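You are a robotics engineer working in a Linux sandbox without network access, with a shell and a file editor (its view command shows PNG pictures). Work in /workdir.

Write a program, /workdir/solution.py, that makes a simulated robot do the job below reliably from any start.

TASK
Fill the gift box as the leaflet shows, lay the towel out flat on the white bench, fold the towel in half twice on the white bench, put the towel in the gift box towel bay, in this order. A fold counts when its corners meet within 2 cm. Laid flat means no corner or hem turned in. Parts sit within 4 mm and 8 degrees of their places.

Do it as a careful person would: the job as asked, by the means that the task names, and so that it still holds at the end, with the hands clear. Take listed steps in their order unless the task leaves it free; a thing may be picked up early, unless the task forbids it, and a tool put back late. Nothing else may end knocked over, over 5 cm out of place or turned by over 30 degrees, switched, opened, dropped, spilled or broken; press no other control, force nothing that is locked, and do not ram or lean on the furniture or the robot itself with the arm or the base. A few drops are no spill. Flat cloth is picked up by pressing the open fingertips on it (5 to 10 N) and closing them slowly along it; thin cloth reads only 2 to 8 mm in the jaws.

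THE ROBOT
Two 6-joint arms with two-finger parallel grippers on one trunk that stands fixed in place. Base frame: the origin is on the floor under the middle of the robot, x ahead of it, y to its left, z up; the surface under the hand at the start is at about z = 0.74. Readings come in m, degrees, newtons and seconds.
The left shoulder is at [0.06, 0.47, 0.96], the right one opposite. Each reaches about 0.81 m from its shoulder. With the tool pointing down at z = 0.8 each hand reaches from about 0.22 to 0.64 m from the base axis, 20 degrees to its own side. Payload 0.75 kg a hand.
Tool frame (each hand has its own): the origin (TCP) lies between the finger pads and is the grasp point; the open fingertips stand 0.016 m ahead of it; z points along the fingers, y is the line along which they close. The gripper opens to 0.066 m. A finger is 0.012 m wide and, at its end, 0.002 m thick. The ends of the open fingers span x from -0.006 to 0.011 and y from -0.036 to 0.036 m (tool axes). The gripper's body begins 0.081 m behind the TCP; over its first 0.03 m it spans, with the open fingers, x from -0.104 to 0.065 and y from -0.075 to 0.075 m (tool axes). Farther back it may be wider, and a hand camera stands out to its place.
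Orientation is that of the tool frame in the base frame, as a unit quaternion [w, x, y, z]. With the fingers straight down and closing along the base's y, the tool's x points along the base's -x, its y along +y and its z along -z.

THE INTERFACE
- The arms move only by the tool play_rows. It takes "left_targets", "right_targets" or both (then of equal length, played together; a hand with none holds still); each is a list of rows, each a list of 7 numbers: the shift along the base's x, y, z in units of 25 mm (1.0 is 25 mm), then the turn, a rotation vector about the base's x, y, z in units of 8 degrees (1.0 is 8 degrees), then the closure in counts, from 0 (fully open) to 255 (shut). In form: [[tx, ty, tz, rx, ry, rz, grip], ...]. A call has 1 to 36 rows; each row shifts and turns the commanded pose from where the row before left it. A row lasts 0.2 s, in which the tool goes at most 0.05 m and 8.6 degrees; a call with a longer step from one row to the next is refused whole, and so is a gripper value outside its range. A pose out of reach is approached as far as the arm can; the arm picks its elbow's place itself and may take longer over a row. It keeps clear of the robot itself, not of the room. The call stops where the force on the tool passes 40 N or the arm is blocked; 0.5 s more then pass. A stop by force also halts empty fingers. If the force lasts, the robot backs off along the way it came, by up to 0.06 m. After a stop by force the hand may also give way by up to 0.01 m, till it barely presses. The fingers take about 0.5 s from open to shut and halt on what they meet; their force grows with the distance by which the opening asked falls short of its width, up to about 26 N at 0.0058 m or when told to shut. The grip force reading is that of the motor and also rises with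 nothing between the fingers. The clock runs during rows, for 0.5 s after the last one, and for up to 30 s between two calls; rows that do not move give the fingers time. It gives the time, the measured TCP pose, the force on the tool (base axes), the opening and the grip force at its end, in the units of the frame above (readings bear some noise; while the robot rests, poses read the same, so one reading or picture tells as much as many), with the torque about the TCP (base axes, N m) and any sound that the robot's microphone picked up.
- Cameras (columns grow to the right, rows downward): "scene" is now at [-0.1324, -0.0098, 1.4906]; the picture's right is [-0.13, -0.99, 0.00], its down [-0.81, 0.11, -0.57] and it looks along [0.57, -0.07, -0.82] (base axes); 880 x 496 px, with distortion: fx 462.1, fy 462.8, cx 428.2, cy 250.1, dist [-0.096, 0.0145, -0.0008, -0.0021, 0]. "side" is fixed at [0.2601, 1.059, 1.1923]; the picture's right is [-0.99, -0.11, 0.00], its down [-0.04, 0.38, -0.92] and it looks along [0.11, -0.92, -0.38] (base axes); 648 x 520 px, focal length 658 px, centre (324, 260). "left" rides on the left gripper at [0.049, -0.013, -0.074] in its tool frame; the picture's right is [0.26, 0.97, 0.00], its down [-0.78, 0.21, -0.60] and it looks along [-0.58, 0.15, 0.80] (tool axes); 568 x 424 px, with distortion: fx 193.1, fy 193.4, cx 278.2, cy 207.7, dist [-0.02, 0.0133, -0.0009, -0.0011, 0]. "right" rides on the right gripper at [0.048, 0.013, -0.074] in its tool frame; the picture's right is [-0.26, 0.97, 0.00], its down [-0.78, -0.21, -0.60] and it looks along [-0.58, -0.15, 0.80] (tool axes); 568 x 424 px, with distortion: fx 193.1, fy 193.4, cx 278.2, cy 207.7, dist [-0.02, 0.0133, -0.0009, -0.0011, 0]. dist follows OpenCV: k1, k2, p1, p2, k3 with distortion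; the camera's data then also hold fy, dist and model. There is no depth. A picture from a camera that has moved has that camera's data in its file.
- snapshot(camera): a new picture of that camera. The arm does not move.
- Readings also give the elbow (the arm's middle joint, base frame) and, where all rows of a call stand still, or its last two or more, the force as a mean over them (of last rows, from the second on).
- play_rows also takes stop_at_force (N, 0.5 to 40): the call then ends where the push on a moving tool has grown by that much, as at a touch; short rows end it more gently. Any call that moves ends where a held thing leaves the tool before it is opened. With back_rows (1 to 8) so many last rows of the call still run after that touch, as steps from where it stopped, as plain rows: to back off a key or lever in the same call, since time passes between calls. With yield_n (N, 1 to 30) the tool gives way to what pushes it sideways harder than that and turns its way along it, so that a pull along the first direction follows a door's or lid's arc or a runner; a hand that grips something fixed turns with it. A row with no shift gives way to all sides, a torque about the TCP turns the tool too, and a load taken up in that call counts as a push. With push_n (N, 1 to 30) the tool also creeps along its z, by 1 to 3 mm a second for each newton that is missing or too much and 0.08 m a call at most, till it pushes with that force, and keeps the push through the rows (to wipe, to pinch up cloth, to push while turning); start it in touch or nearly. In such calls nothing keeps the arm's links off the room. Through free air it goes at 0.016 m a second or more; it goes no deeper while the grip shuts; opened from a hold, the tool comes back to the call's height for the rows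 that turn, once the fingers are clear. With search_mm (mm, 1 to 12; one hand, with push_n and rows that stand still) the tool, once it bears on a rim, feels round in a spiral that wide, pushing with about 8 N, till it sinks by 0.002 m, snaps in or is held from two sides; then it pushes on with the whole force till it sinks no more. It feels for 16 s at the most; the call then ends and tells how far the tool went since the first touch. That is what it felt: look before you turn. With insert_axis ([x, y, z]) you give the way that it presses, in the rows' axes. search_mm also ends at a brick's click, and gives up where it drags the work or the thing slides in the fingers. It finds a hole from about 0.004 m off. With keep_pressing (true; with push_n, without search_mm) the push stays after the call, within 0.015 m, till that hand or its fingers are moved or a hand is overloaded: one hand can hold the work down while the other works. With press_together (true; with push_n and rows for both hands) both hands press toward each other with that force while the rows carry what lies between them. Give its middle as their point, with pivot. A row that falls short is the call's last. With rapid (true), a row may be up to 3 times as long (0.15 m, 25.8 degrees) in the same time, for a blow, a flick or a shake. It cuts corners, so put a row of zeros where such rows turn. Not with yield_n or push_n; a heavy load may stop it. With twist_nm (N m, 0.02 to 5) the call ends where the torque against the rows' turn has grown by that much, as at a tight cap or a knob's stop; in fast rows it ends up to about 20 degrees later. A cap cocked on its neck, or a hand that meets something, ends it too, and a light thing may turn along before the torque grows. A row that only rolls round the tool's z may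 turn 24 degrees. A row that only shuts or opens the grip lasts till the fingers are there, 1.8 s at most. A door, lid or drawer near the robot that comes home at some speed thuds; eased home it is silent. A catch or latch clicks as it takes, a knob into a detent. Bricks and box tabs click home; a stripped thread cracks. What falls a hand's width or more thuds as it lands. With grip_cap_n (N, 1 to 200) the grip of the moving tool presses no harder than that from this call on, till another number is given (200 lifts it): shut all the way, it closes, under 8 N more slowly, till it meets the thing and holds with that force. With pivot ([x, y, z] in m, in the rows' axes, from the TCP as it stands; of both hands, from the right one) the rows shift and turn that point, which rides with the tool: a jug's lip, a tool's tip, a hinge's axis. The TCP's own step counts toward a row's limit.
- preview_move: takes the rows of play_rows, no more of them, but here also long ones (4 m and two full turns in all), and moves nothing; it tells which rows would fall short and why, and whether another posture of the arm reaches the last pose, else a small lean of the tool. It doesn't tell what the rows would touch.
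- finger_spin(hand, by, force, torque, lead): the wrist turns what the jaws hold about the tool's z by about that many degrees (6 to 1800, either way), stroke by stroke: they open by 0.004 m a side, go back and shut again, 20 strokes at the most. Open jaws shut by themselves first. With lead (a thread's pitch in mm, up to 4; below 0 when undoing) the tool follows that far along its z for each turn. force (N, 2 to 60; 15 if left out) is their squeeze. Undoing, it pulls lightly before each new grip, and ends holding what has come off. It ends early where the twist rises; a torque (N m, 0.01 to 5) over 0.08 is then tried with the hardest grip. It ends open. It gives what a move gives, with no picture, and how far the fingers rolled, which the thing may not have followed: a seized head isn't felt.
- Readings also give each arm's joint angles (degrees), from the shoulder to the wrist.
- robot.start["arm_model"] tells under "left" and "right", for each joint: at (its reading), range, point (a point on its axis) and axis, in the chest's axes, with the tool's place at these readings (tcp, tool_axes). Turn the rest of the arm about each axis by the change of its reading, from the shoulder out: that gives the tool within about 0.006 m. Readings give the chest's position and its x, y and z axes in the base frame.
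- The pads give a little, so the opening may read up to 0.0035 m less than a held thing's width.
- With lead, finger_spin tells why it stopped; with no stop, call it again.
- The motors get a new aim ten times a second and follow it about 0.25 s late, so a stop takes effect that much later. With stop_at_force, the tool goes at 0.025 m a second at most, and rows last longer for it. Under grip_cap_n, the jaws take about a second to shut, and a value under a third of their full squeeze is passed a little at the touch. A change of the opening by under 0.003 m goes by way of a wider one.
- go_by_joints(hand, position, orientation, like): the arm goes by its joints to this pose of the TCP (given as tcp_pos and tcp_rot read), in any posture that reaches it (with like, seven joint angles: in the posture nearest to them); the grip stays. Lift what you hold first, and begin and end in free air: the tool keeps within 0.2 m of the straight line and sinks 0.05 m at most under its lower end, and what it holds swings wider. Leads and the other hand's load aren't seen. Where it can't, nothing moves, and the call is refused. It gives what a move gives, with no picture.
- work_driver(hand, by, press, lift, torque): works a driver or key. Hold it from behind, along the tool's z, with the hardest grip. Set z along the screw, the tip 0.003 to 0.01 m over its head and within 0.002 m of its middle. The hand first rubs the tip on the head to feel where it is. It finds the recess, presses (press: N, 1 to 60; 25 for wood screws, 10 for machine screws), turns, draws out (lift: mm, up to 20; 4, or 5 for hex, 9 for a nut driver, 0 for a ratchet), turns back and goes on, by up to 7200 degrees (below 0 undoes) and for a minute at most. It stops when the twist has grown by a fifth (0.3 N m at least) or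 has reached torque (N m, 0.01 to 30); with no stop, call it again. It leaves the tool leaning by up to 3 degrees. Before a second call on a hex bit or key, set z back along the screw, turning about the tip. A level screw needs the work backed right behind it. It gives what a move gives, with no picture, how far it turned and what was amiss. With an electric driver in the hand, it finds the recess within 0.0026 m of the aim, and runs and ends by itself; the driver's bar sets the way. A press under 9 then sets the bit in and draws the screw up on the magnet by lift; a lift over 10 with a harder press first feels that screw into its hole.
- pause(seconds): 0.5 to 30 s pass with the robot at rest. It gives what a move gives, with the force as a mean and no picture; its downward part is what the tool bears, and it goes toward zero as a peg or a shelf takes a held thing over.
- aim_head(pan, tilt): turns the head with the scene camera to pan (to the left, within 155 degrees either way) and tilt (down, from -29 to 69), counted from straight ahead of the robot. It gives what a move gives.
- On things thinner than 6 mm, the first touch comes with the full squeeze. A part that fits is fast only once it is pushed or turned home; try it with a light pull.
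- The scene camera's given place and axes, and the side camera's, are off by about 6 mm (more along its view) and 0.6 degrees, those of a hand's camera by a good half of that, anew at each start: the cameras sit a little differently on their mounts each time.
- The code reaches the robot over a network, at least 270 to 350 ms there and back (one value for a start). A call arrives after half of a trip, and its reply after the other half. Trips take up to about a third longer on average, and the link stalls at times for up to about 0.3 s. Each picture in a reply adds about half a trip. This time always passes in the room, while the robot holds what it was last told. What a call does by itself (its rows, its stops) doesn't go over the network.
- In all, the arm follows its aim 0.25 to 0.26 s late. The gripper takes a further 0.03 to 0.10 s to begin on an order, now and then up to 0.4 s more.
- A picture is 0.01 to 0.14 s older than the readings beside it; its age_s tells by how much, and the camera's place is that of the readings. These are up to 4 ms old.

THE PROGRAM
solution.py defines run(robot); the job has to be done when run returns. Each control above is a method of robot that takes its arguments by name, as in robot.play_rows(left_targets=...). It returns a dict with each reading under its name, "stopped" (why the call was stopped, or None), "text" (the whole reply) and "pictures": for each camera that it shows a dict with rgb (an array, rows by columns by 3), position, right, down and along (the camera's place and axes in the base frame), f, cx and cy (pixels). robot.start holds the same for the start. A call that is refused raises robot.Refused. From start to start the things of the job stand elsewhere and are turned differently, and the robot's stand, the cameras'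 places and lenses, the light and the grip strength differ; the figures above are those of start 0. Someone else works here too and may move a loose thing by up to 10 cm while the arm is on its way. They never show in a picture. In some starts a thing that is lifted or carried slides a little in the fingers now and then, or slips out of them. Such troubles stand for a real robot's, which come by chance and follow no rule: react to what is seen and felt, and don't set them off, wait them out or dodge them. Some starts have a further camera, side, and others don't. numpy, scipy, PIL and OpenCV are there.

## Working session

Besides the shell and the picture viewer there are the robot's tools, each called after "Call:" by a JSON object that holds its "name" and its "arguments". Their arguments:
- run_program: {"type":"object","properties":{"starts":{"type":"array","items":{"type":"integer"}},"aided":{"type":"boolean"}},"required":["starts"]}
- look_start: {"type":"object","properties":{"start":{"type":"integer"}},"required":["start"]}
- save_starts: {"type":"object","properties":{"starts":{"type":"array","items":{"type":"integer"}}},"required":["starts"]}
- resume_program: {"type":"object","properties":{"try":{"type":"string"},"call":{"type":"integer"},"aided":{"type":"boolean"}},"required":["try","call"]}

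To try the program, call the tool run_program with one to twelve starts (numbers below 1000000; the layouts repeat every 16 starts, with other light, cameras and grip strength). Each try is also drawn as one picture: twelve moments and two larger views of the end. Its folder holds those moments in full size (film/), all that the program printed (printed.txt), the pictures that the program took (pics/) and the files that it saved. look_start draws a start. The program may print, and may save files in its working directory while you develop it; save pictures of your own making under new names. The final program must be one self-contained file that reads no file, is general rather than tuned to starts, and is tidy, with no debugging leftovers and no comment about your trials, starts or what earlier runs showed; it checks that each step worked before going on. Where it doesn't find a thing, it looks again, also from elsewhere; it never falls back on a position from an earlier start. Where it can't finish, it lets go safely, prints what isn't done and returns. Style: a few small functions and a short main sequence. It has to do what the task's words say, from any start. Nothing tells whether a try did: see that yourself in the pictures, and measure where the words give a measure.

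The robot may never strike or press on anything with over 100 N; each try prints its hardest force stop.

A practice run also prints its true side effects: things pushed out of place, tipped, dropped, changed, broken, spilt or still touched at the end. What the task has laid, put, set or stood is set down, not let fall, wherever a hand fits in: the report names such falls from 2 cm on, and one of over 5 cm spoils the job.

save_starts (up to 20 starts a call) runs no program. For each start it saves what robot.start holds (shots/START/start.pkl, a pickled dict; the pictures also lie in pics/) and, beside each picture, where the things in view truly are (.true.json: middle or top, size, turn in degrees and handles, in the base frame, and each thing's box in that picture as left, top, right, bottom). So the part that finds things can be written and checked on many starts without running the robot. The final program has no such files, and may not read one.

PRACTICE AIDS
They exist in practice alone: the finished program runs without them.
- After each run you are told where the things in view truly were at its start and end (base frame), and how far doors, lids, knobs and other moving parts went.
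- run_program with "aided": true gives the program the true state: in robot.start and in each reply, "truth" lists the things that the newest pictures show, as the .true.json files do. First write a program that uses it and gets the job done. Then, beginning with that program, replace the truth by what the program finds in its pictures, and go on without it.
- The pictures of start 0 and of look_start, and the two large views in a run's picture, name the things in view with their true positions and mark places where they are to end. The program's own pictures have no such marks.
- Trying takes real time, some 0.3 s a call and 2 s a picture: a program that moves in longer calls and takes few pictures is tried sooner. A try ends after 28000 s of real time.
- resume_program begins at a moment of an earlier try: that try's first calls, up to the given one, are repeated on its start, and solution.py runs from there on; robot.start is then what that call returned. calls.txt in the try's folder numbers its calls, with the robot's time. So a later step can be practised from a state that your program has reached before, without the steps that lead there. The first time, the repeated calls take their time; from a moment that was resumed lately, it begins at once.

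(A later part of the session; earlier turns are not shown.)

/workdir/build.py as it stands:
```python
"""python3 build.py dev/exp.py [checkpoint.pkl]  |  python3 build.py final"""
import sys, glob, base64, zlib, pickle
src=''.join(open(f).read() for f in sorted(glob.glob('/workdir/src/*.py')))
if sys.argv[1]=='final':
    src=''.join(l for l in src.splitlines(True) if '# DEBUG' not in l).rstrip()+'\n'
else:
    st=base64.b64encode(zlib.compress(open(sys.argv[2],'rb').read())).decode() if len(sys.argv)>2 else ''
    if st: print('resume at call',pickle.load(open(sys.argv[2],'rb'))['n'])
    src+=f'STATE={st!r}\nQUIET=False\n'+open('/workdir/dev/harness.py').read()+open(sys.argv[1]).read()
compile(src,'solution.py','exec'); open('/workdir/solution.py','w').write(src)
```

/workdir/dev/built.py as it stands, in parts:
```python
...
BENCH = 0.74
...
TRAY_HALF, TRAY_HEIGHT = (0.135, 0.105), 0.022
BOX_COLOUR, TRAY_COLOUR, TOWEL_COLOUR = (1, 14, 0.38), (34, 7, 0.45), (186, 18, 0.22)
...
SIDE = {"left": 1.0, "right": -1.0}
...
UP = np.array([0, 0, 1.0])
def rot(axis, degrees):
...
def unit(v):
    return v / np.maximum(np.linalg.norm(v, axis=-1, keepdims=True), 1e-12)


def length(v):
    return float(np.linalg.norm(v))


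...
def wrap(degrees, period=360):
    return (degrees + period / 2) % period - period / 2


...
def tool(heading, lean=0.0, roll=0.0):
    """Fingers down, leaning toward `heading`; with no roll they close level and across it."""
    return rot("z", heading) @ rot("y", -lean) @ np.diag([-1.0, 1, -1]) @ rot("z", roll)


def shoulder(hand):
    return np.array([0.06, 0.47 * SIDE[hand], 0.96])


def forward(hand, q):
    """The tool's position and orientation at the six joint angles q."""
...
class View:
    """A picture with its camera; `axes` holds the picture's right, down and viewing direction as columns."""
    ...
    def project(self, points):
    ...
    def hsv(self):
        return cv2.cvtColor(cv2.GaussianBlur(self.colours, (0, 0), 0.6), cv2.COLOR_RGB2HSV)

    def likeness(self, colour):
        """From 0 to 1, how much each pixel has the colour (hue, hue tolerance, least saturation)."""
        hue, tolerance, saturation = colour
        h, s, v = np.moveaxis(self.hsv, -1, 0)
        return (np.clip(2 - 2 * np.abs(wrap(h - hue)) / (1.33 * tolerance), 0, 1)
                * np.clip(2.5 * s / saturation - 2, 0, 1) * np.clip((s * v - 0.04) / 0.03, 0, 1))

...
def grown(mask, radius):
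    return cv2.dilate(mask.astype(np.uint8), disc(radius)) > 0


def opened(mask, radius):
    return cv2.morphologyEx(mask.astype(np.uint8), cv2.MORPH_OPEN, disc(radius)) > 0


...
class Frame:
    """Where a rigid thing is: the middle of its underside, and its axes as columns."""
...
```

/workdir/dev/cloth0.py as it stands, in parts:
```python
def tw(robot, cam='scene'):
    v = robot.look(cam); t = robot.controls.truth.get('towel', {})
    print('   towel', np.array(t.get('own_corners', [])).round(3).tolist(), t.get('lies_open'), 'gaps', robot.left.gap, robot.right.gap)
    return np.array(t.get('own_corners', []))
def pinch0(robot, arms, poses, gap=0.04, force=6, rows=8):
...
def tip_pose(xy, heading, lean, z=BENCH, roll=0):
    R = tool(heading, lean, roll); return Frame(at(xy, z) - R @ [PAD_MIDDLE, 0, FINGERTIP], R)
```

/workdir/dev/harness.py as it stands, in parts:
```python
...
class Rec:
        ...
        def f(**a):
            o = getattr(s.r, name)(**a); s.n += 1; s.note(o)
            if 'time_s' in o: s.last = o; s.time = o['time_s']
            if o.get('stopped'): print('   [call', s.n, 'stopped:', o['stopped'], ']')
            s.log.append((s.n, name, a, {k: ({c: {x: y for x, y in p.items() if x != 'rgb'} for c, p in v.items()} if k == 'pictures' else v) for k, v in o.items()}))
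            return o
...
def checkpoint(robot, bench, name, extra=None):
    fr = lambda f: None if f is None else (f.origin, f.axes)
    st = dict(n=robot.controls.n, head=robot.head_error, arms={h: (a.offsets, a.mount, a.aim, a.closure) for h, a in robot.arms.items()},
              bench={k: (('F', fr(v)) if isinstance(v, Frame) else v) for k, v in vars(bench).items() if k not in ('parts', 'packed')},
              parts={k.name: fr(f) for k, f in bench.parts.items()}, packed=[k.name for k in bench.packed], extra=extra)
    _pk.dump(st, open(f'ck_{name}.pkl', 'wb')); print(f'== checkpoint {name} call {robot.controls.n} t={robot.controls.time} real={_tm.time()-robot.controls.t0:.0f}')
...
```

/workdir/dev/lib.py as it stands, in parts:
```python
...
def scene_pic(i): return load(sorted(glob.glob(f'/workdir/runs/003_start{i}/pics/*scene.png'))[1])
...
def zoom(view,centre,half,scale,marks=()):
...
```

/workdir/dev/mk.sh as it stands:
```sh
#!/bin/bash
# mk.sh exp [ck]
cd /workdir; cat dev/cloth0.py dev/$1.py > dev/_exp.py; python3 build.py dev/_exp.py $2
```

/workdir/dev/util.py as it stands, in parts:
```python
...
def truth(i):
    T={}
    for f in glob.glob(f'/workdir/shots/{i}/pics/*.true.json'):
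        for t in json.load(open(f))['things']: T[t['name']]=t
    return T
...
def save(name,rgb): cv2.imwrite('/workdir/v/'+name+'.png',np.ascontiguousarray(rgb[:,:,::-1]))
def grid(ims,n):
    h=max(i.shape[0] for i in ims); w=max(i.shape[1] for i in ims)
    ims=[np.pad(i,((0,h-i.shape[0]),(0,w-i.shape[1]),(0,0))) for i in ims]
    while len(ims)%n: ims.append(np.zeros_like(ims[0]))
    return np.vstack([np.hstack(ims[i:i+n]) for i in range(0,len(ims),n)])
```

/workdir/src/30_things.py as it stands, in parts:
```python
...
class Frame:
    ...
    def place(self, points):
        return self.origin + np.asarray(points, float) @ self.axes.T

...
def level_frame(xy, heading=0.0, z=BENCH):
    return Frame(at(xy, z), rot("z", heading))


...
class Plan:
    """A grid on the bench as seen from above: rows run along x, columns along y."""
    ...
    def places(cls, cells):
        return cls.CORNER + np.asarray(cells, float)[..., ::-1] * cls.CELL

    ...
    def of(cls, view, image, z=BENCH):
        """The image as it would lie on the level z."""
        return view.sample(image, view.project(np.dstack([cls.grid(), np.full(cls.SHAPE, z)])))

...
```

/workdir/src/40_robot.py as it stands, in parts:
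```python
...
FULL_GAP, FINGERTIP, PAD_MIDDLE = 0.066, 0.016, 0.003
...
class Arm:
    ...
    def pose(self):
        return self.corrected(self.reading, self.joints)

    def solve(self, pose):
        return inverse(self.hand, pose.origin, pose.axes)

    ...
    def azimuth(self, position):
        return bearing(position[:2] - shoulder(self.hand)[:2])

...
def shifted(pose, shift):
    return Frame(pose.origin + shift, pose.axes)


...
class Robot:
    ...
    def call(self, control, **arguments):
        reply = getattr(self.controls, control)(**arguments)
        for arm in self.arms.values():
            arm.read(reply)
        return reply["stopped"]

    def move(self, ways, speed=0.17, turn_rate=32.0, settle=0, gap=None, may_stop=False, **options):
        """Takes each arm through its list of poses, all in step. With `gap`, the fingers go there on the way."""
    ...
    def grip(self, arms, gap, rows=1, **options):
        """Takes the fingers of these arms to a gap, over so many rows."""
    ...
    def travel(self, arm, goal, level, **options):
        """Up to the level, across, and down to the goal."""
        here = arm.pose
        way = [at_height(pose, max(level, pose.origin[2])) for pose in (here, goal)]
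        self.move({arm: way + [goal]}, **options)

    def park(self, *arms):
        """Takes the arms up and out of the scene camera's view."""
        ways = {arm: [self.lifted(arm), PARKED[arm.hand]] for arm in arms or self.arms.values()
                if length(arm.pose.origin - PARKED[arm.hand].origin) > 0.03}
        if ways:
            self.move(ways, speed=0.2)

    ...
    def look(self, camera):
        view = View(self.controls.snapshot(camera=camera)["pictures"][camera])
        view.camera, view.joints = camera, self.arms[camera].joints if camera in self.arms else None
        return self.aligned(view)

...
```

Call:
{"name": "resume_program", "arguments": {"try": "011_start0", "call": 156, "aided": true}}

```text
start 0: the program ran to its end; ended at 316 s after 11 calls; force stops 0; side effects: gift towel is still touched; picture: runs/012_start0/film.png
truly, at the start (base frame, m): gift box middle [0.45, -0.369, 0.758], turned -173.0 degrees; shampoo bottle middle [0.556, 0.012, 0.781], turned -158.0 degrees; body wash bottle middle [0.474, -0.049, 0.781], turned 112.0 degrees; lotion bottle middle [0.564, -0.171, 0.781], turned 162.0 degrees; bath oil bottle middle [0.348, 0.114, 0.781], turned 98.0 degrees; bath salt jar middle [0.326, -0.02, 0.766], turned -52.0 degrees; hand cream jar middle [0.459, -0.162, 0.763], turned -168.0 degrees; candle tin middle [0.445, 0.122, 0.761], turned -161.0 degrees; towel middle [0.457, 0.279, 0.773], its own corners [[0.359, 0.289, 0.747], [0.447, 0.339, 0.747], [0.6, 0.235, 0.757], [0.488, 0.351, 0.798]], 23% lying open; white bench top [0.59, -0.08, 0.74], turned -90.0 degrees; gift box towel bay top [0.519, -0.36, 0.744], turned -173.0 degrees; towel tray middle [0.476, 0.334, 0.751],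 turned -75.0 degrees
truly, at the end (base frame, m): gift box middle [0.451, -0.366, 0.758], turned -173.0 degrees; shampoo bottle middle [0.335, -0.476, 0.785], turned -163.0 degrees; body wash bottle middle [0.325, -0.414, 0.785], turned 78.0 degrees; lotion bottle middle [0.319, -0.353, 0.785], turned -154.0 degrees; bath oil bottle middle [0.311, -0.29, 0.785], turned 69.0 degrees; bath salt jar middle [0.399, -0.459, 0.77], turned -110.0 degrees; hand cream jar middle [0.388, -0.374, 0.767], turned 170.0 degrees; candle tin middle [0.379, -0.291, 0.765], turned -69.0 degrees; towel middle [0.463, 0.137, 0.923], its own corners [[0.414, 0.183, 0.795], [0.466, 0.15, 0.923], [0.541, 0.199, 0.85], [0.463, 0.165, 0.951]], 15% lying open; white bench top [0.59, -0.08, 0.74], turned -90.0 degrees; gift box towel bay top [0.52, -0.357, 0.744], turned -173.0 degrees; towel tray middle [0.476, 0.334, 0.751], turned -75.0 degrees; grey lead middle [0.384, -0.905, 0.743]; grey plug middle [0.522, -0.859, 0.746], turned -90.0 degrees
   [pic 158 left t=291.3 real=5]
gap 0.0154
   [pic 163 scene t=306.7 real=68]
   towel [[0.435, -0.022, 1.096], [0.478, -0.024, 1.236], [0.537, 0.04, 1.152], [0.467, -0.003, 1.253]] 0.14 gaps 0.0131 0.0498
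   [pic 164 side t=306.7 real=72]
== checkpoint hang call 164 t=306.7 real=72
   [pic 166 scene t=314.3 real=101]
   towel [[0.415, 0.183, 0.795], [0.467, 0.15, 0.923], [0.542, 0.199, 0.85], [0.463, 0.165, 0.951]] 0.15 gaps 0.0131 0.0498
   [pic 167 side t=314.3 real=104]
== checkpoint tail call 167 t=314.3 real=104
end t=314.3 real=104
```

```bash
cd /workdir && cat > dev/m.py <<'EOF'
"""m.py run cols scale n1 n2[:x0,y0,x1,y1] ... -> v/a.png"""
import sys,glob,cv2,numpy as np,os
from util import grid
run=sorted(glob.glob(f'/workdir/runs/{sys.argv[1]}*'))[-1]; cols=int(sys.argv[2]); sc=float(sys.argv[3]); ims=[]
if os.path.exists('/workdir/v/a.png'): os.remove('/workdir/v/a.png')
names=sys.argv[4:] or [os.path.basename(f)[1:5] for f in sorted(glob.glob(run+'/v0*.png'))]
for a in names:
    n,*c=a.split(':'); im=cv2.imread(glob.glob(f'{run}/v{int(n):04d}_*.png')[0])
    if c: x0,y0,x1,y1=map(int,c[0].split(',')); im=im[y0:y1,x0:x1]
    im=cv2.resize(im,None,fx=sc,fy=sc,interpolation=cv2.INTER_AREA if sc<1 else cv2.INTER_CUBIC)
    im=np.clip(255*(im/255.)**0.8,0,255).astype(np.uint8); cv2.putText(im,str(int(n)),(3,14),0,0.5,(0,255,255),1); ims.append(im)
cv2.imwrite('/workdir/v/a.png',grid(ims,cols))
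EOF
python3 dev/m.py 012 3 0.9 158 163:150,0,700,424 164:50,0,600,424
```

```text
(no output)
```

View /workdir/v/a.png

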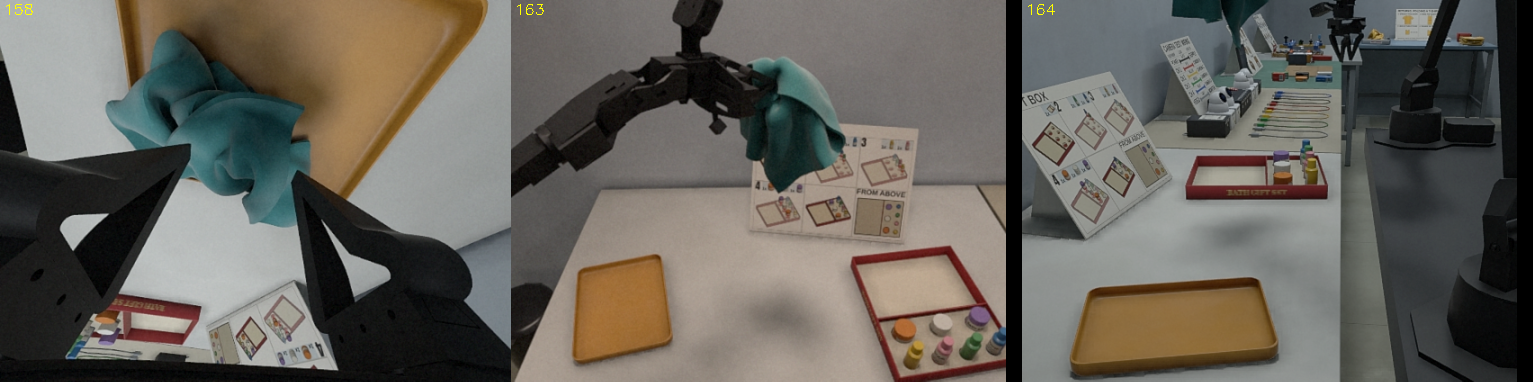

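```bash
cd /workdir && cat > dev/e_t2.py <<'EOF'
def experiment(robot, bench, extra):
    L, R = robot.left, robot.right
    robot.move({L: [Frame(np.array([0.45, -0.05, 0.96]), tool(-60, 45)), Frame(np.array([0.45, -0.05, 0.92]), tool(-60, 45)), Frame(np.array([0.45, 0.02, 0.86]), tool(-60, 45)), Frame(np.array([0.45, 0.12, 0.83]), tool(-60, 45))]}, speed=0.1, settle=2)
    c = tw(robot)
    k = c[0]; d = unit((L.pose.origin - k)[:2])
    p = tip_pose(k[:2] + 0.025 * d + [0.0015, -0.003], 75, 15)
    robot.grip([R], 0.04)
    robot.travel(R, shifted(p, 0.04 * UP), 0.86, settle=1)
    robot.look('right')
    checkpoint(robot, bench, 'pre')
    pinch0(robot, [R], [p])
    robot.look('right')
    robot.move({R: [shifted(R.pose, 0.04 * UP)]}, speed=0.05)
    tw(robot, 'right')
    robot.grip([L], FULL_GAP)
    robot.move({L: [shifted(L.pose, [0, 0.06, 0.06]), shifted(L.pose, [0, 0.1, 0.12])]}); robot.park(L)
    top = Frame(np.array([0.45, 0.0, 1.32]), tool(50, 80))
    robot.move({R: [Frame(np.array([0.45, 0.0, 1.0]), tool(60, 25)), top]}, speed=0.12, settle=3)
    tw(robot); robot.look('side')
    checkpoint(robot, bench, 'hangA')
EOF
dev/mk.sh e_t2 runs/012_start0/ck_tail.pkl
```

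```text
resume at call 167
```

Call:
{"name": "resume_program", "arguments": {"try": "012_start0", "call": 167, "aided": true}}

```text
start 0: the program ran to its end; ended at 364 s after 18 calls; force stops 0; side effects: gift towel is still touched; picture: runs/013_start0/film.png
truly, at the start (base frame, m): gift box middle [0.45, -0.369, 0.758], turned -173.0 degrees; shampoo bottle middle [0.556, 0.012, 0.781], turned -158.0 degrees; body wash bottle middle [0.474, -0.049, 0.781], turned 112.0 degrees; lotion bottle middle [0.564, -0.171, 0.781], turned 162.0 degrees; bath oil bottle middle [0.348, 0.114, 0.781], turned 98.0 degrees; bath salt jar middle [0.326, -0.02, 0.766], turned -52.0 degrees; hand cream jar middle [0.459, -0.162, 0.763], turned -168.0 degrees; candle tin middle [0.445, 0.122, 0.761], turned -161.0 degrees; towel middle [0.457, 0.279, 0.773], its own corners [[0.359, 0.289, 0.747], [0.447, 0.339, 0.747], [0.6, 0.235, 0.757], [0.488, 0.351, 0.798]], 23% lying open; white bench top [0.59, -0.08, 0.74], turned -90.0 degrees; gift box towel bay top [0.519, -0.36, 0.744], turned -173.0 degrees; towel tray middle [0.476, 0.334, 0.751], turned -75.0 degrees
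truly, at the end (base frame, m): gift box middle [0.451, -0.366, 0.758], turned -173.0 degrees; shampoo bottle middle [0.335, -0.476, 0.785], turned -163.0 degrees; body wash bottle middle [0.325, -0.414, 0.785], turned 78.0 degrees; lotion bottle middle [0.319, -0.353, 0.785], turned -154.0 degrees; bath oil bottle middle [0.311, -0.29, 0.785], turned 69.0 degrees; bath salt jar middle [0.399, -0.459, 0.77], turned -110.0 degrees; hand cream jar middle [0.388, -0.374, 0.767], turned 170.0 degrees; candle tin middle [0.379, -0.291, 0.765], turned -69.0 degrees; towel middle [0.472, 0.021, 1.164], its own corners [[0.376, -0.02, 1.079], [0.489, 0.027, 0.985], [0.474, 0.09, 1.055], [0.477, 0.04, 1.14]], 15% lying open; white bench top [0.59, -0.08, 0.74], turned -90.0 degrees; gift box towel bay top [0.52, -0.357, 0.744], turned -173.0 degrees
   [pic 169 scene t=321.5 real=25]
   towel [[0.426, 0.03, 0.743], [0.468, 0.125, 0.772], [0.575, 0.065, 0.743], [0.464, 0.139, 0.8]] 0.21 gaps 0.0131 0.0498
   [pic 172 right t=329.7 real=50]
== checkpoint pre call 172 t=329.7 real=50
   pinch right gap 0.007 tip z [ 5.81  6.1  13.82] [-4.6 -6.1  9.8] 
   [pic 177 right t=345.0 real=106]
   [pic 179 right t=347.9 real=120]
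   towel [[0.45, 0.039, 0.743], [0.472, 0.13, 0.776], [0.577, 0.08, 0.745], [0.464, 0.142, 0.802]] 0.2 gaps 0.0131 0.0042
   [pic 184 scene t=362.7 real=171]
   towel [[0.379, -0.021, 1.078], [0.49, 0.025, 0.985], [0.475, 0.089, 1.055], [0.478, 0.039, 1.139]] 0.15 gaps 0.0656 0.0038
   [pic 185 side t=362.7 real=174]
== checkpoint hangA call 185 t=362.7 real=174
end t=362.7 real=174
```

```bash
cd /workdir && python3 dev/m.py 013 3 0.7
```

```text
(no output)
```

View /workdir/v/a.png

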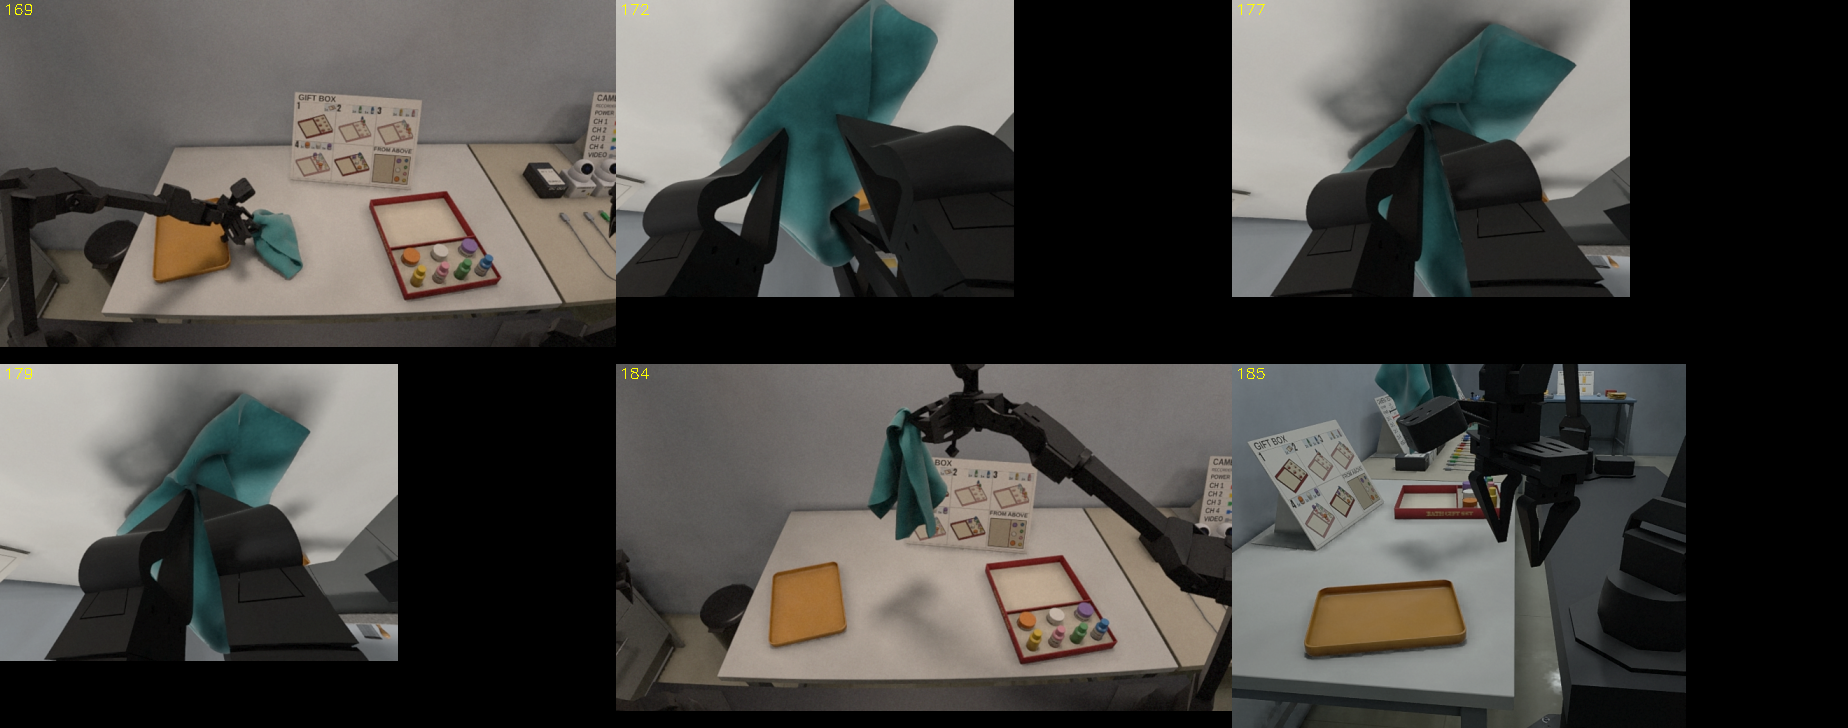

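```bash
cd /workdir && cat >> dev/cloth0.py <<'EOF'
def jmove(robot, goals, rate=22, settle=1, gap=None):
    """joint-space move"""
    ways = {}
    n = max(2, max(int(np.abs(a.solve(g) - a.solve(a.pose)).max() / 8) + 1 for a, g in goals.items()))
    for a, g in goals.items():
        q0, q1 = a.solve(a.pose), a.solve(g)
        ways[a] = [Frame(*forward(a.hand, q0 + (q1 - q0) * s)) for s in np.linspace(0, 1, n + 1)[1:]]
    robot.move(ways, settle=settle, gap=gap)
def level_pose(arm, p, lean=90, back=0.0, turn=0):
    R = tool(arm.azimuth(np.array(p)) + turn, lean); return Frame(np.array(p) - back * R[:, 2], R)
def air_grab(robot, arm, k, lean=95):
    c = tw(robot)[k]
    jmove(robot, {arm: level_pose(arm, c + 0.012 * UP, lean, 0.14)}, gap=FULL_GAP)
    c = tw(robot, arm.hand)[k]
    robot.move({arm: [level_pose(arm, c + 0.012 * UP, lean, 0.04)]}, speed=0.08)
    c = tw(robot, arm.hand)[k]
    robot.move({arm: [level_pose(arm, c + 0.012 * UP, lean, -0.004)]}, speed=0.05)
    robot.grip([arm], 0, rows=4)
    tw(robot, arm.hand)
EOF
cat > dev/e_t3.py <<'EOF'
def experiment(robot, bench, extra):
    L, R = robot.left, robot.right
    air_grab(robot, L, 1)
    checkpoint(robot, bench, 'both')
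    robot.move({R: [level_pose(R, (0.45, -0.06, 1.2), 80)], L: [level_pose(L, (0.42, 0.1, 1.15), 90)]}, speed=0.12)
    robot.grip([R], FULL_GAP)
    robot.move({R: [level_pose(R, (0.45, -0.06, 1.24), 60, 0.15)], L: [level_pose(L, (0.40, 0.08, 1.42), 90)]}, speed=0.15, settle=3)
    c = tw(robot); robot.look('side')
    jmove(robot, {R: level_pose(R, (0.40, 0.08, 1.0), 80, 0.25)})
    tw(robot, 'right')
    checkpoint(robot, bench, 'hangA')
EOF
dev/mk.sh e_t3 runs/013_start0/ck_hangA.pkl
```

```text
resume at call 185
```

Call:
{"name": "resume_program", "arguments": {"try": "013_start0", "call": 185, "aided": true}}

```text
start 0: the program ran to its end; ended at 392 s after 15 calls; force stops 0; side effects: gift towel is still touched; picture: runs/014_start0/film.png
truly, at the start (base frame, m): gift box middle [0.45, -0.369, 0.758], turned -173.0 degrees; shampoo bottle middle [0.556, 0.012, 0.781], turned -158.0 degrees; body wash bottle middle [0.474, -0.049, 0.781], turned 112.0 degrees; lotion bottle middle [0.564, -0.171, 0.781], turned 162.0 degrees; bath oil bottle middle [0.348, 0.114, 0.781], turned 98.0 degrees; bath salt jar middle [0.326, -0.02, 0.766], turned -52.0 degrees; hand cream jar middle [0.459, -0.162, 0.763], turned -168.0 degrees; candle tin middle [0.445, 0.122, 0.761], turned -161.0 degrees; towel middle [0.457, 0.279, 0.773], its own corners [[0.359, 0.289, 0.747], [0.447, 0.339, 0.747], [0.6, 0.235, 0.757], [0.488, 0.351, 0.798]], 23% lying open; white bench top [0.59, -0.08, 0.74], turned -90.0 degrees; gift box towel bay top [0.519, -0.36, 0.744], turned -173.0 degrees; towel tray middle [0.476, 0.334, 0.751], turned -75.0 degrees
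truly, at the end (base frame, m): gift box middle [0.451, -0.366, 0.758], turned -173.0 degrees; shampoo bottle middle [0.335, -0.476, 0.785], turned -163.0 degrees; body wash bottle middle [0.325, -0.414, 0.785], turned 78.0 degrees; lotion bottle middle [0.319, -0.353, 0.785], turned -154.0 degrees; bath oil bottle middle [0.311, -0.29, 0.785], turned 69.0 degrees; bath salt jar middle [0.399, -0.459, 0.77], turned -110.0 degrees; hand cream jar middle [0.388, -0.374, 0.767], turned 170.0 degrees; candle tin middle [0.379, -0.291, 0.765], turned -69.0 degrees; towel middle [0.35, 0.084, 1.215], its own corners [[0.353, 0.132, 1.283], [0.398, 0.081, 1.41], [0.393, 0.014, 1.03], [0.316, 0.084, 0.971]], 12% lying open; white bench top [0.59, -0.08, 0.74], turned -90.0 degrees; gift box towel bay top [0.52, -0.357, 0.744], turned -173.0 degrees
   [pic 186 scene t=363.7 real=3]
   towel [[0.379, -0.03, 1.08], [0.485, 0.026, 0.985], [0.476, 0.092, 1.055], [0.477, 0.039, 1.14]] 0.15 gaps 0.0656 0.0038
   [pic 188 left t=369.9 real=23]
   towel [[0.371, -0.016, 1.081], [0.488, 0.024, 0.986], [0.479, 0.091, 1.056], [0.478, 0.039, 1.14]] 0.15 gaps 0.0656 0.0038
   [pic 190 left t=373.0 real=33]
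   towel [[0.373, -0.019, 1.081], [0.488, 0.025, 0.986], [0.478, 0.091, 1.056], [0.478, 0.04, 1.141]] 0.15 gaps 0.0656 0.004
   [pic 193 left t=378.0 real=47]
   towel [[0.373, -0.016, 1.081], [0.489, 0.026, 0.985], [0.478, 0.092, 1.057], [0.479, 0.042, 1.141]] 0.15 gaps 0.0022 0.004
== checkpoint both call 193 t=378.0 real=47
   [pic 197 scene t=386.7 real=81]
   towel [[0.353, 0.13, 1.281], [0.398, 0.081, 1.409], [0.393, 0.017, 1.029], [0.311, 0.085, 0.971]] 0.12 gaps 0.0022 0.0659
   [pic 198 side t=386.7 real=84]
   [pic 200 right t=391.4 real=100]
   towel [[0.353, 0.131, 1.282], [0.398, 0.081, 1.41], [0.39, 0.011, 1.03], [0.315, 0.086, 0.971]] 0.12 gaps 0.0022 0.0659
== checkpoint hangA call 200 t=391.4 real=100
end t=391.4 real=100
```

```bash
cd /workdir && sed -i 's/names=sys.argv\[4:\] or/names=sys.argv[4:] or/' dev/m.py; python3 dev/m.py 014 3 0.7 $(ls runs/014_start0/ | grep '^v0' | tail -n +2 | sed -E 's/v0*([0-9]+)_scene.*/\1:160,0,728,424/; s/v0*([0-9]+)_side.*/\1:40,0,608,424/; s/v0*([0-9]+)_.*/\1/')
```

```text
(no output)
```

View /workdir/v/a.png

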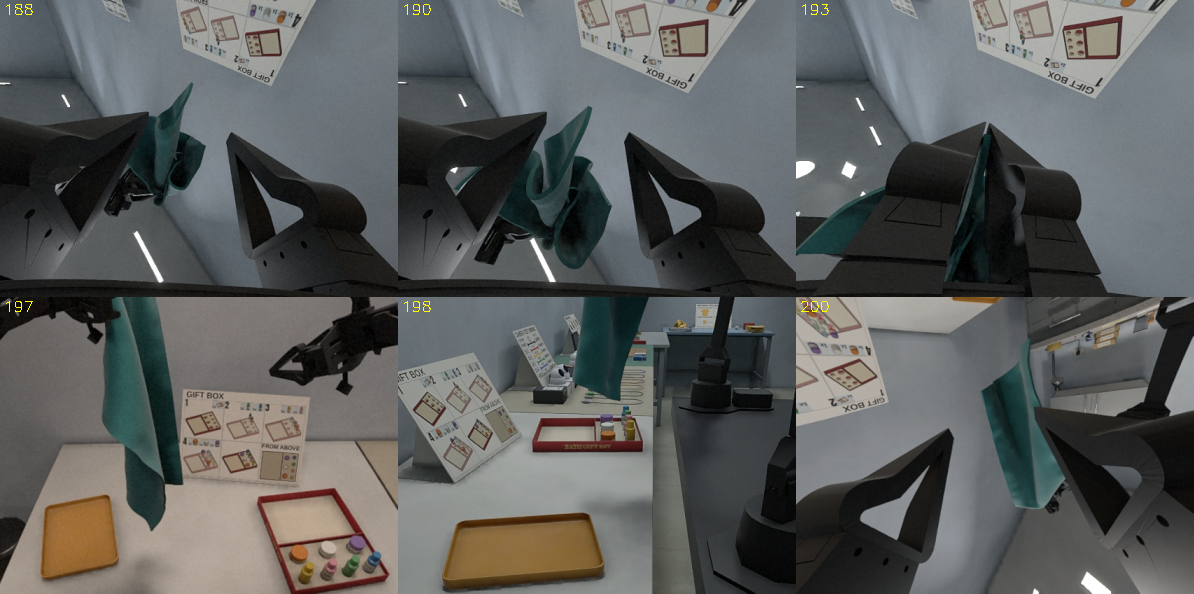

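```bash
cd /workdir && cat > dev/e_t4.py <<'EOF'
def experiment(robot, bench, extra):
    L, R = robot.left, robot.right
    robot.call('aim_head', pan=5, tilt=28)
    tw(robot)
    p = L.pose
    robot.move({L: [Frame(p.origin, p.axes @ rot('z', 90))]}, settle=2)
    tw(robot)
    robot.move({L: [Frame(p.origin, p.axes @ rot('z', 160))]}, settle=2)
    tw(robot)
    robot.move({L: [Frame(p.origin, p.axes @ rot('z', 60)), Frame(p.origin, p.axes @ rot('z', -60)), Frame(p.origin, p.axes @ rot('z', -160))]}, settle=2, turn_rate=38)
    tw(robot)
EOF
dev/mk.sh e_t4 runs/014_start0/ck_hangA.pkl
```

```text
resume at call 200
```

Call:
{"name": "resume_program", "arguments": {"try": "014_start0", "call": 200, "aided": true}}

```text
start 0: the program ran to its end; ended at 416 s after 9 calls; force stops 0; side effects: gift towel is still touched; picture: runs/015_start0/film.png
truly, at the start (base frame, m): gift box middle [0.45, -0.369, 0.758], turned -173.0 degrees; shampoo bottle middle [0.556, 0.012, 0.781], turned -158.0 degrees; body wash bottle middle [0.474, -0.049, 0.781], turned 112.0 degrees; lotion bottle middle [0.564, -0.171, 0.781], turned 162.0 degrees; bath oil bottle middle [0.348, 0.114, 0.781], turned 98.0 degrees; bath salt jar middle [0.326, -0.02, 0.766], turned -52.0 degrees; hand cream jar middle [0.459, -0.162, 0.763], turned -168.0 degrees; candle tin middle [0.445, 0.122, 0.761], turned -161.0 degrees; towel middle [0.457, 0.279, 0.773], its own corners [[0.359, 0.289, 0.747], [0.447, 0.339, 0.747], [0.6, 0.235, 0.757], [0.488, 0.351, 0.798]], 23% lying open; white bench top [0.59, -0.08, 0.74], turned -90.0 degrees; gift box towel bay top [0.519, -0.36, 0.744], turned -173.0 degrees; towel tray middle [0.476, 0.334, 0.751], turned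 -75.0 degrees
truly, at the end (base frame, m): gift box middle [0.451, -0.366, 0.758], turned -173.0 degrees; body wash bottle middle [0.325, -0.414, 0.785], turned 78.0 degrees; lotion bottle middle [0.319, -0.353, 0.785], turned -154.0 degrees; bath oil bottle middle [0.311, -0.29, 0.785], turned 69.0 degrees; bath salt jar middle [0.399, -0.459, 0.77], turned -110.0 degrees; hand cream jar middle [0.388, -0.374, 0.767], turned 170.0 degrees; candle tin middle [0.379, -0.291, 0.765], turned -69.0 degrees; towel middle [0.345, 0.081, 1.264], its own corners [[0.288, 0.092, 1.358], [0.399, 0.087, 1.415], [0.414, 0.074, 1.067], [0.302, 0.043, 1.026]], 14% lying open; white bench top [0.59, -0.08, 0.74], turned -90.0 degrees; gift box towel bay top [0.52, -0.357, 0.744], turned -173.0 degrees
   [pic 202 scene t=393.7 real=8]
   towel [[0.353, 0.132, 1.283], [0.398, 0.081, 1.41], [0.39, 0.01, 1.031], [0.316, 0.086, 0.971]] 0.12 gaps 0.0022 0.0659
   [pic 204 scene t=398.9 real=26]
   towel [[0.386, 0.158, 1.235], [0.404, 0.084, 1.419], [0.342, -0.011, 1.027], [0.408, 0.086, 0.923]] 0.12 gaps 0.0022 0.0659
   [pic 206 scene t=403.3 real=40]
   towel [[0.414, 0.141, 1.184], [0.403, 0.083, 1.426], [0.333, 0.062, 1.012], [0.458, 0.078, 0.911]] 0.13 gaps 0.0021 0.0659
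   [pic 209 scene t=414.9 real=74]
   towel [[0.288, 0.092, 1.358], [0.399, 0.087, 1.415], [0.406, 0.065, 1.066], [0.304, 0.041, 1.026]] 0.13 gaps 0.0013 0.0659
end t=414.9 real=74
```

```bash
cd /workdir && python3 dev/m.py 015 4 1.0 $(ls runs/015_start0/ | grep '^v0' | sed -E 's/v0*([0-9]+)_scene.*/\1:240,0,540,496/; s/v0*([0-9]+)_side.*/\1:40,0,608,424/; s/v0*([0-9]+)_.*/\1/')
```

```text
(no output)
```

View /workdir/v/a.png

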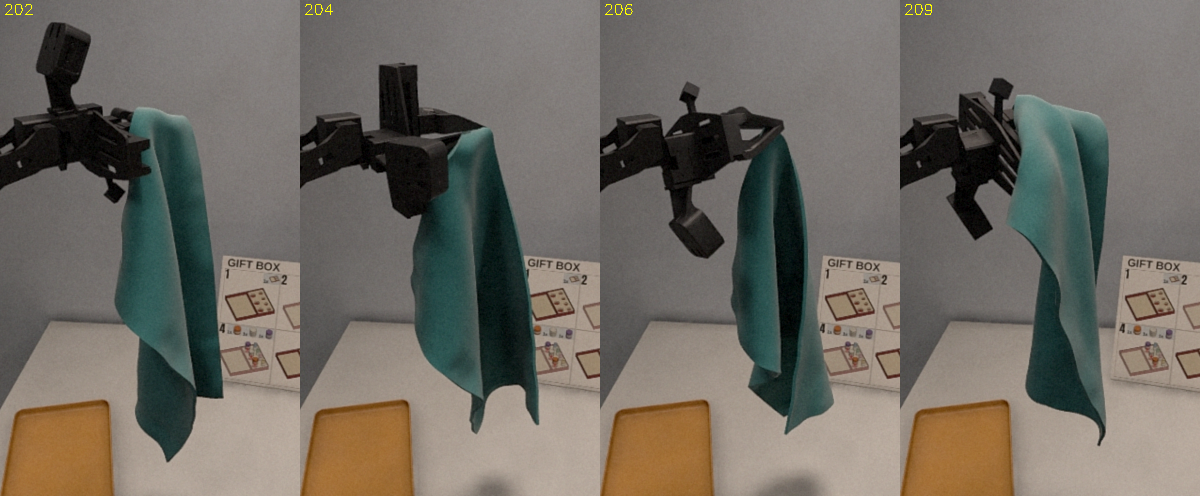

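```bash
cd /workdir && cat > dev/t5.py <<'EOF'
from lib import *
def rect(c,size,yaw): 
    return np.array(c[:2])+np.array([(-1,-1),(1,-1),(1,1),(-1,1)])*np.array(size[:2])/2@rot('z',yaw)[:2,:2].T
ims=[]
print(truth(0)['leaflet'] if 'leaflet' in truth(0) else '')
for i in range(16):
    T=truth(i); im=np.full((200,330,3),90,np.uint8)
    px=lambda P:np.round(np.c_[165-P[:,1]*220,200-(P[:,0]-0.1)*220]).astype(np.int32)
    for n,col in (('white bench',(255,255,255)),('gift box',(200,30,30)),('gift box towel bay',(230,200,160)),('towel tray',(230,150,40)),('leaflet',(100,100,255))):
        if n in T:
            t=T[n]; c=t.get('centre',t.get('top')); yaw=t.get('turn',t.get('yaw_deg',t.get('yaw',0)))
            if i==0: print(t)
            cv2.fillConvexPoly(im,px(rect(c,t['size'],yaw)),col)
    for h in SIDE: cv2.circle(im,tuple(px(shoulder(h)[None])[0]),int(0.68*220),(0,160,0),1)
    cv2.putText(im,str(i),(3,14),0,0.5,(255,255,0),1); ims.append(im)
save('a',grid(ims,4))
EOF
cd dev; rm -f ../v/a.png; python3 t5.py | cut -c1-300
```

```text
{'name': 'white bench', 'top': [0.59, -0.08, 0.74], 'size': [1.19, 0.69], 'yaw': -90.0}
{'name': 'gift box', 'centre': [0.45, -0.369, 0.758], 'size': [0.33, 0.266, 0.036], 'yaw': -173.0, 'tilt': 0, 'foot_top_z': [0.74, 0.776], 'box': [-31, 102, 14, 166]}
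{'name': 'gift box towel bay', 'top': [0.519, -0.36, 0.744], 'size': [0.182, 0.258], 'yaw': -173.0}
{'name': 'towel tray', 'centre': [0.476, 0.334, 0.751], 'size': [0.21, 0.27, 0.022], 'yaw': -75.0, 'tilt': 0, 'foot_top_z': [0.74, 0.762], 'box': [280, 118, 426, 252]}
```

View /workdir/v/a.png

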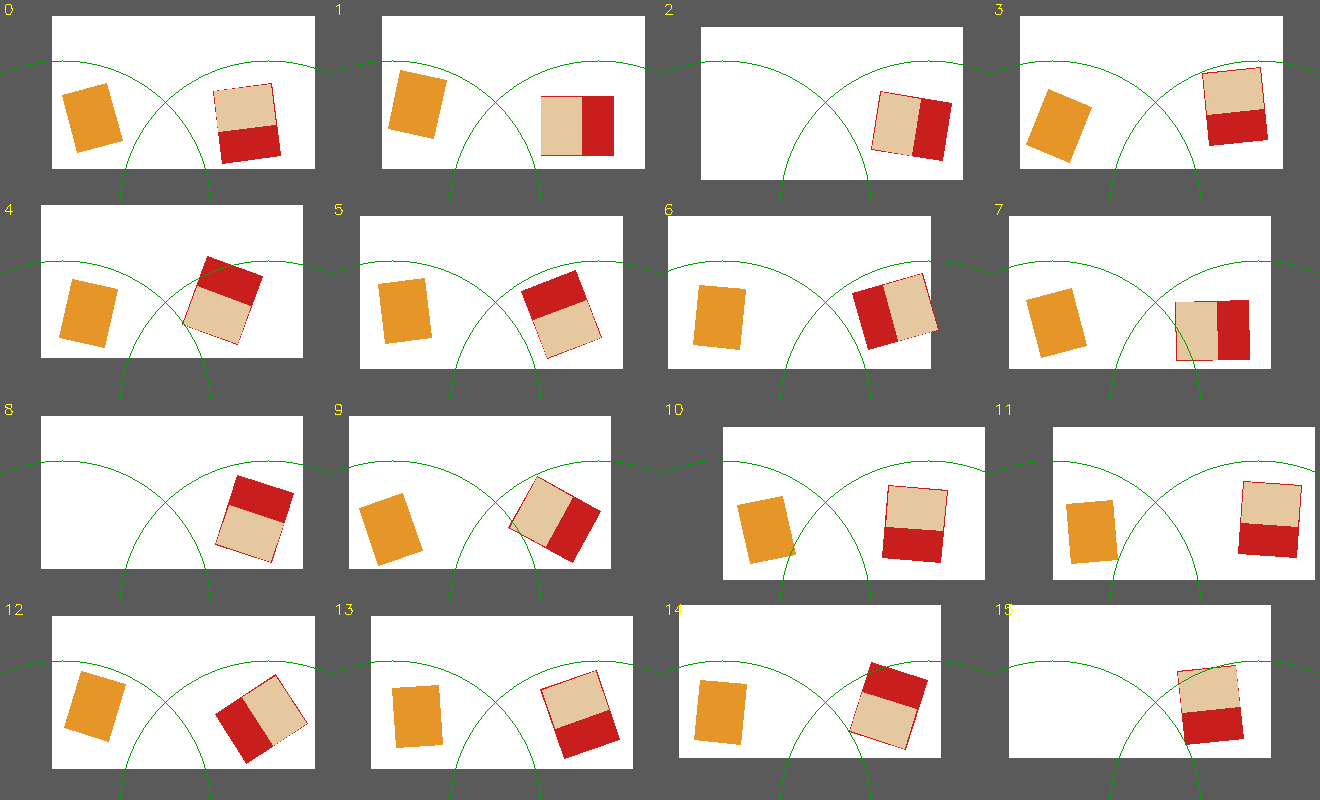

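```bash
cd /workdir && cat >> src/30_things.py <<'EOF'
def fit_rectangle(evidence, half):
    """The level frame of the rectangle of this size that holds the most evidence in the plan, and its mean there."""
    coarse = cv2.resize(evidence.astype(np.float32), None, fx=0.5, fy=0.5, interpolation=cv2.INTER_AREA)
    span = np.arange(-round(length(half) / Plan.CELL / 2) - 3, round(length(half) / Plan.CELL / 2) + 4)
    offsets, found = np.stack(np.meshgrid(span, span, indexing="ij"), -1) * 2 * Plan.CELL, []
    for heading in range(-90, 90, 2):
        depth = (half - np.abs(offsets @ rot("z", heading)[:2, :2])).min(2)
        shape = np.clip(0.5 + depth / 0.02, 0, 1).astype(np.float32)
        _, score, _, cell = cv2.minMaxLoc(cv2.filter2D(coarse, -1, shape / shape.sum(), borderType=cv2.BORDER_CONSTANT))
        found.append((score, heading, Plan.places(2 * np.array(cell) + 0.5)))
    score, heading, xy = max(found, key=lambda f: f[0])
    return level_frame(xy, heading), score


def find_tray(view):
    """The towel's tray, or None."""
    orange = view.likeness(TRAY_COLOUR)
    unknown = view.robot_mask | grown(view.likeness(TOWEL_COLOUR) > 0.3, 2)
    frame, score = fit_rectangle(Plan.of(view, (2 * orange - 1) * ~unknown, BENCH + TRAY_HEIGHT / 2), TRAY_HALF)
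    return frame if score > 0.15 else None


EOF
cat > dev/t6.py <<'EOF'
from lib import *
import time
ims=[]
for i in range(12):
    v=View(scene_pic(i)); t=time.time(); f=find_tray(v); T=truth(i).get('towel tray')
    print(i,f.origin[:2],f.heading.__round__(0), T and ((f.origin[:2]-T['centre'][:2])*1000, wrap(f.heading-T['yaw']-90,180).__round__(0)),round(time.time()-t,2))
    px=v.project(f.place([(x*TRAY_HALF[0],y*TRAY_HALF[1],0.022) for x in np.linspace(-1,1,15) for y in np.linspace(-1,1,15) if max(abs(x),abs(y))==1]))
    m=(v.likeness(TOWEL_COLOUR)>0.5); c=cv2.findContours(m.astype(np.uint8),cv2.RETR_LIST,cv2.CHAIN_APPROX_NONE)[0]
    ims.append(zoom(v,px.mean(0),100,1,[(px,(255,0,0))]))
    h=v.hsv[opened(m,2)]; print('   towel hsv',np.percentile(h,[2,50,98],axis=0).T.round(2).tolist())
save('a',grid(ims,6))
EOF
cd dev; rm -f ../v/a.png; python3 t6.py
```

```text
0 [0.456 0.321] 14.0 (array([-19.75, -12.75]), -1.0) 0.36
   towel hsv [[177.35, 185.02, 188.55], [0.27, 0.49, 0.68], [0.19, 0.59, 0.72]]
1 [0.546 0.371] -10.0 (array([ 9.25, 16.25]), 2.0) 0.33
   towel hsv [[183.34, 186.47, 189.44], [0.27, 0.55, 0.65], [0.38, 0.66, 0.75]]
2 [0.501 0.376] -24.0 None 0.33
   towel hsv [[178.9, 185.89, 188.78], [0.26, 0.51, 0.7], [0.23, 0.63, 0.74]]
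3 [0.436 0.451] -22.0 (array([-2.75, 12.25]), 0.0) 0.33
   towel hsv [[180.73, 186.47, 189.52], [0.29, 0.55, 0.7], [0.31, 0.63, 0.74]]
4 [0.486 0.346] -12.0 (array([-8.75, -3.75]), 0.0) 0.31
   towel hsv [[182.09, 190.18, 195.33], [0.3, 0.57, 0.68], [0.26, 0.58, 0.7]]
5 [0.511 0.396] 8.0 (array([  4.25, -13.75]), 1.0) 0.3
   towel hsv [[180.44, 187.17, 190.64], [0.27, 0.53, 0.72], [0.19, 0.59, 0.71]]
6 [0.481 0.486] -6.0 (array([2.25, 3.25]), 0.0) 0.3
   towel hsv [[177.19, 185.93, 188.86], [0.31, 0.55, 0.69], [0.23, 0.58, 0.71]]
7 [0.456 0.451] 16.0 (array([3.25, 1.25]), 1.0) 0.3
   towel hsv [[177.56, 186.34, 189.06], [0.3, 0.54, 0.69], [0.27, 0.64, 0.74]]
8 [0.506 0.411] 22.0 None 0.3
   towel hsv [[181.27, 186.85, 189.14], [0.26, 0.48, 0.67], [0.26, 0.64, 0.74]]
9 [0.436 0.486] 18.0 (array([13.25,  9.25]), -1.0) 0.29
   towel hsv [[176.43, 185.17, 188.86], [0.29, 0.52, 0.6], [0.3, 0.59, 0.71]]
10 [0.431 0.281] 12.0 (array([10.25, 13.25]), 0.0) 0.3
   towel hsv [[177.42, 186.27, 189.33], [0.3, 0.54, 0.65], [0.32, 0.6, 0.71]]
11 [0.426 0.301] 4.0 (array([15.25, 13.25]), -1.0) 0.31
   towel hsv [[179.17, 186.79, 190.9], [0.28, 0.53, 0.68], [0.24, 0.59, 0.71]]
```

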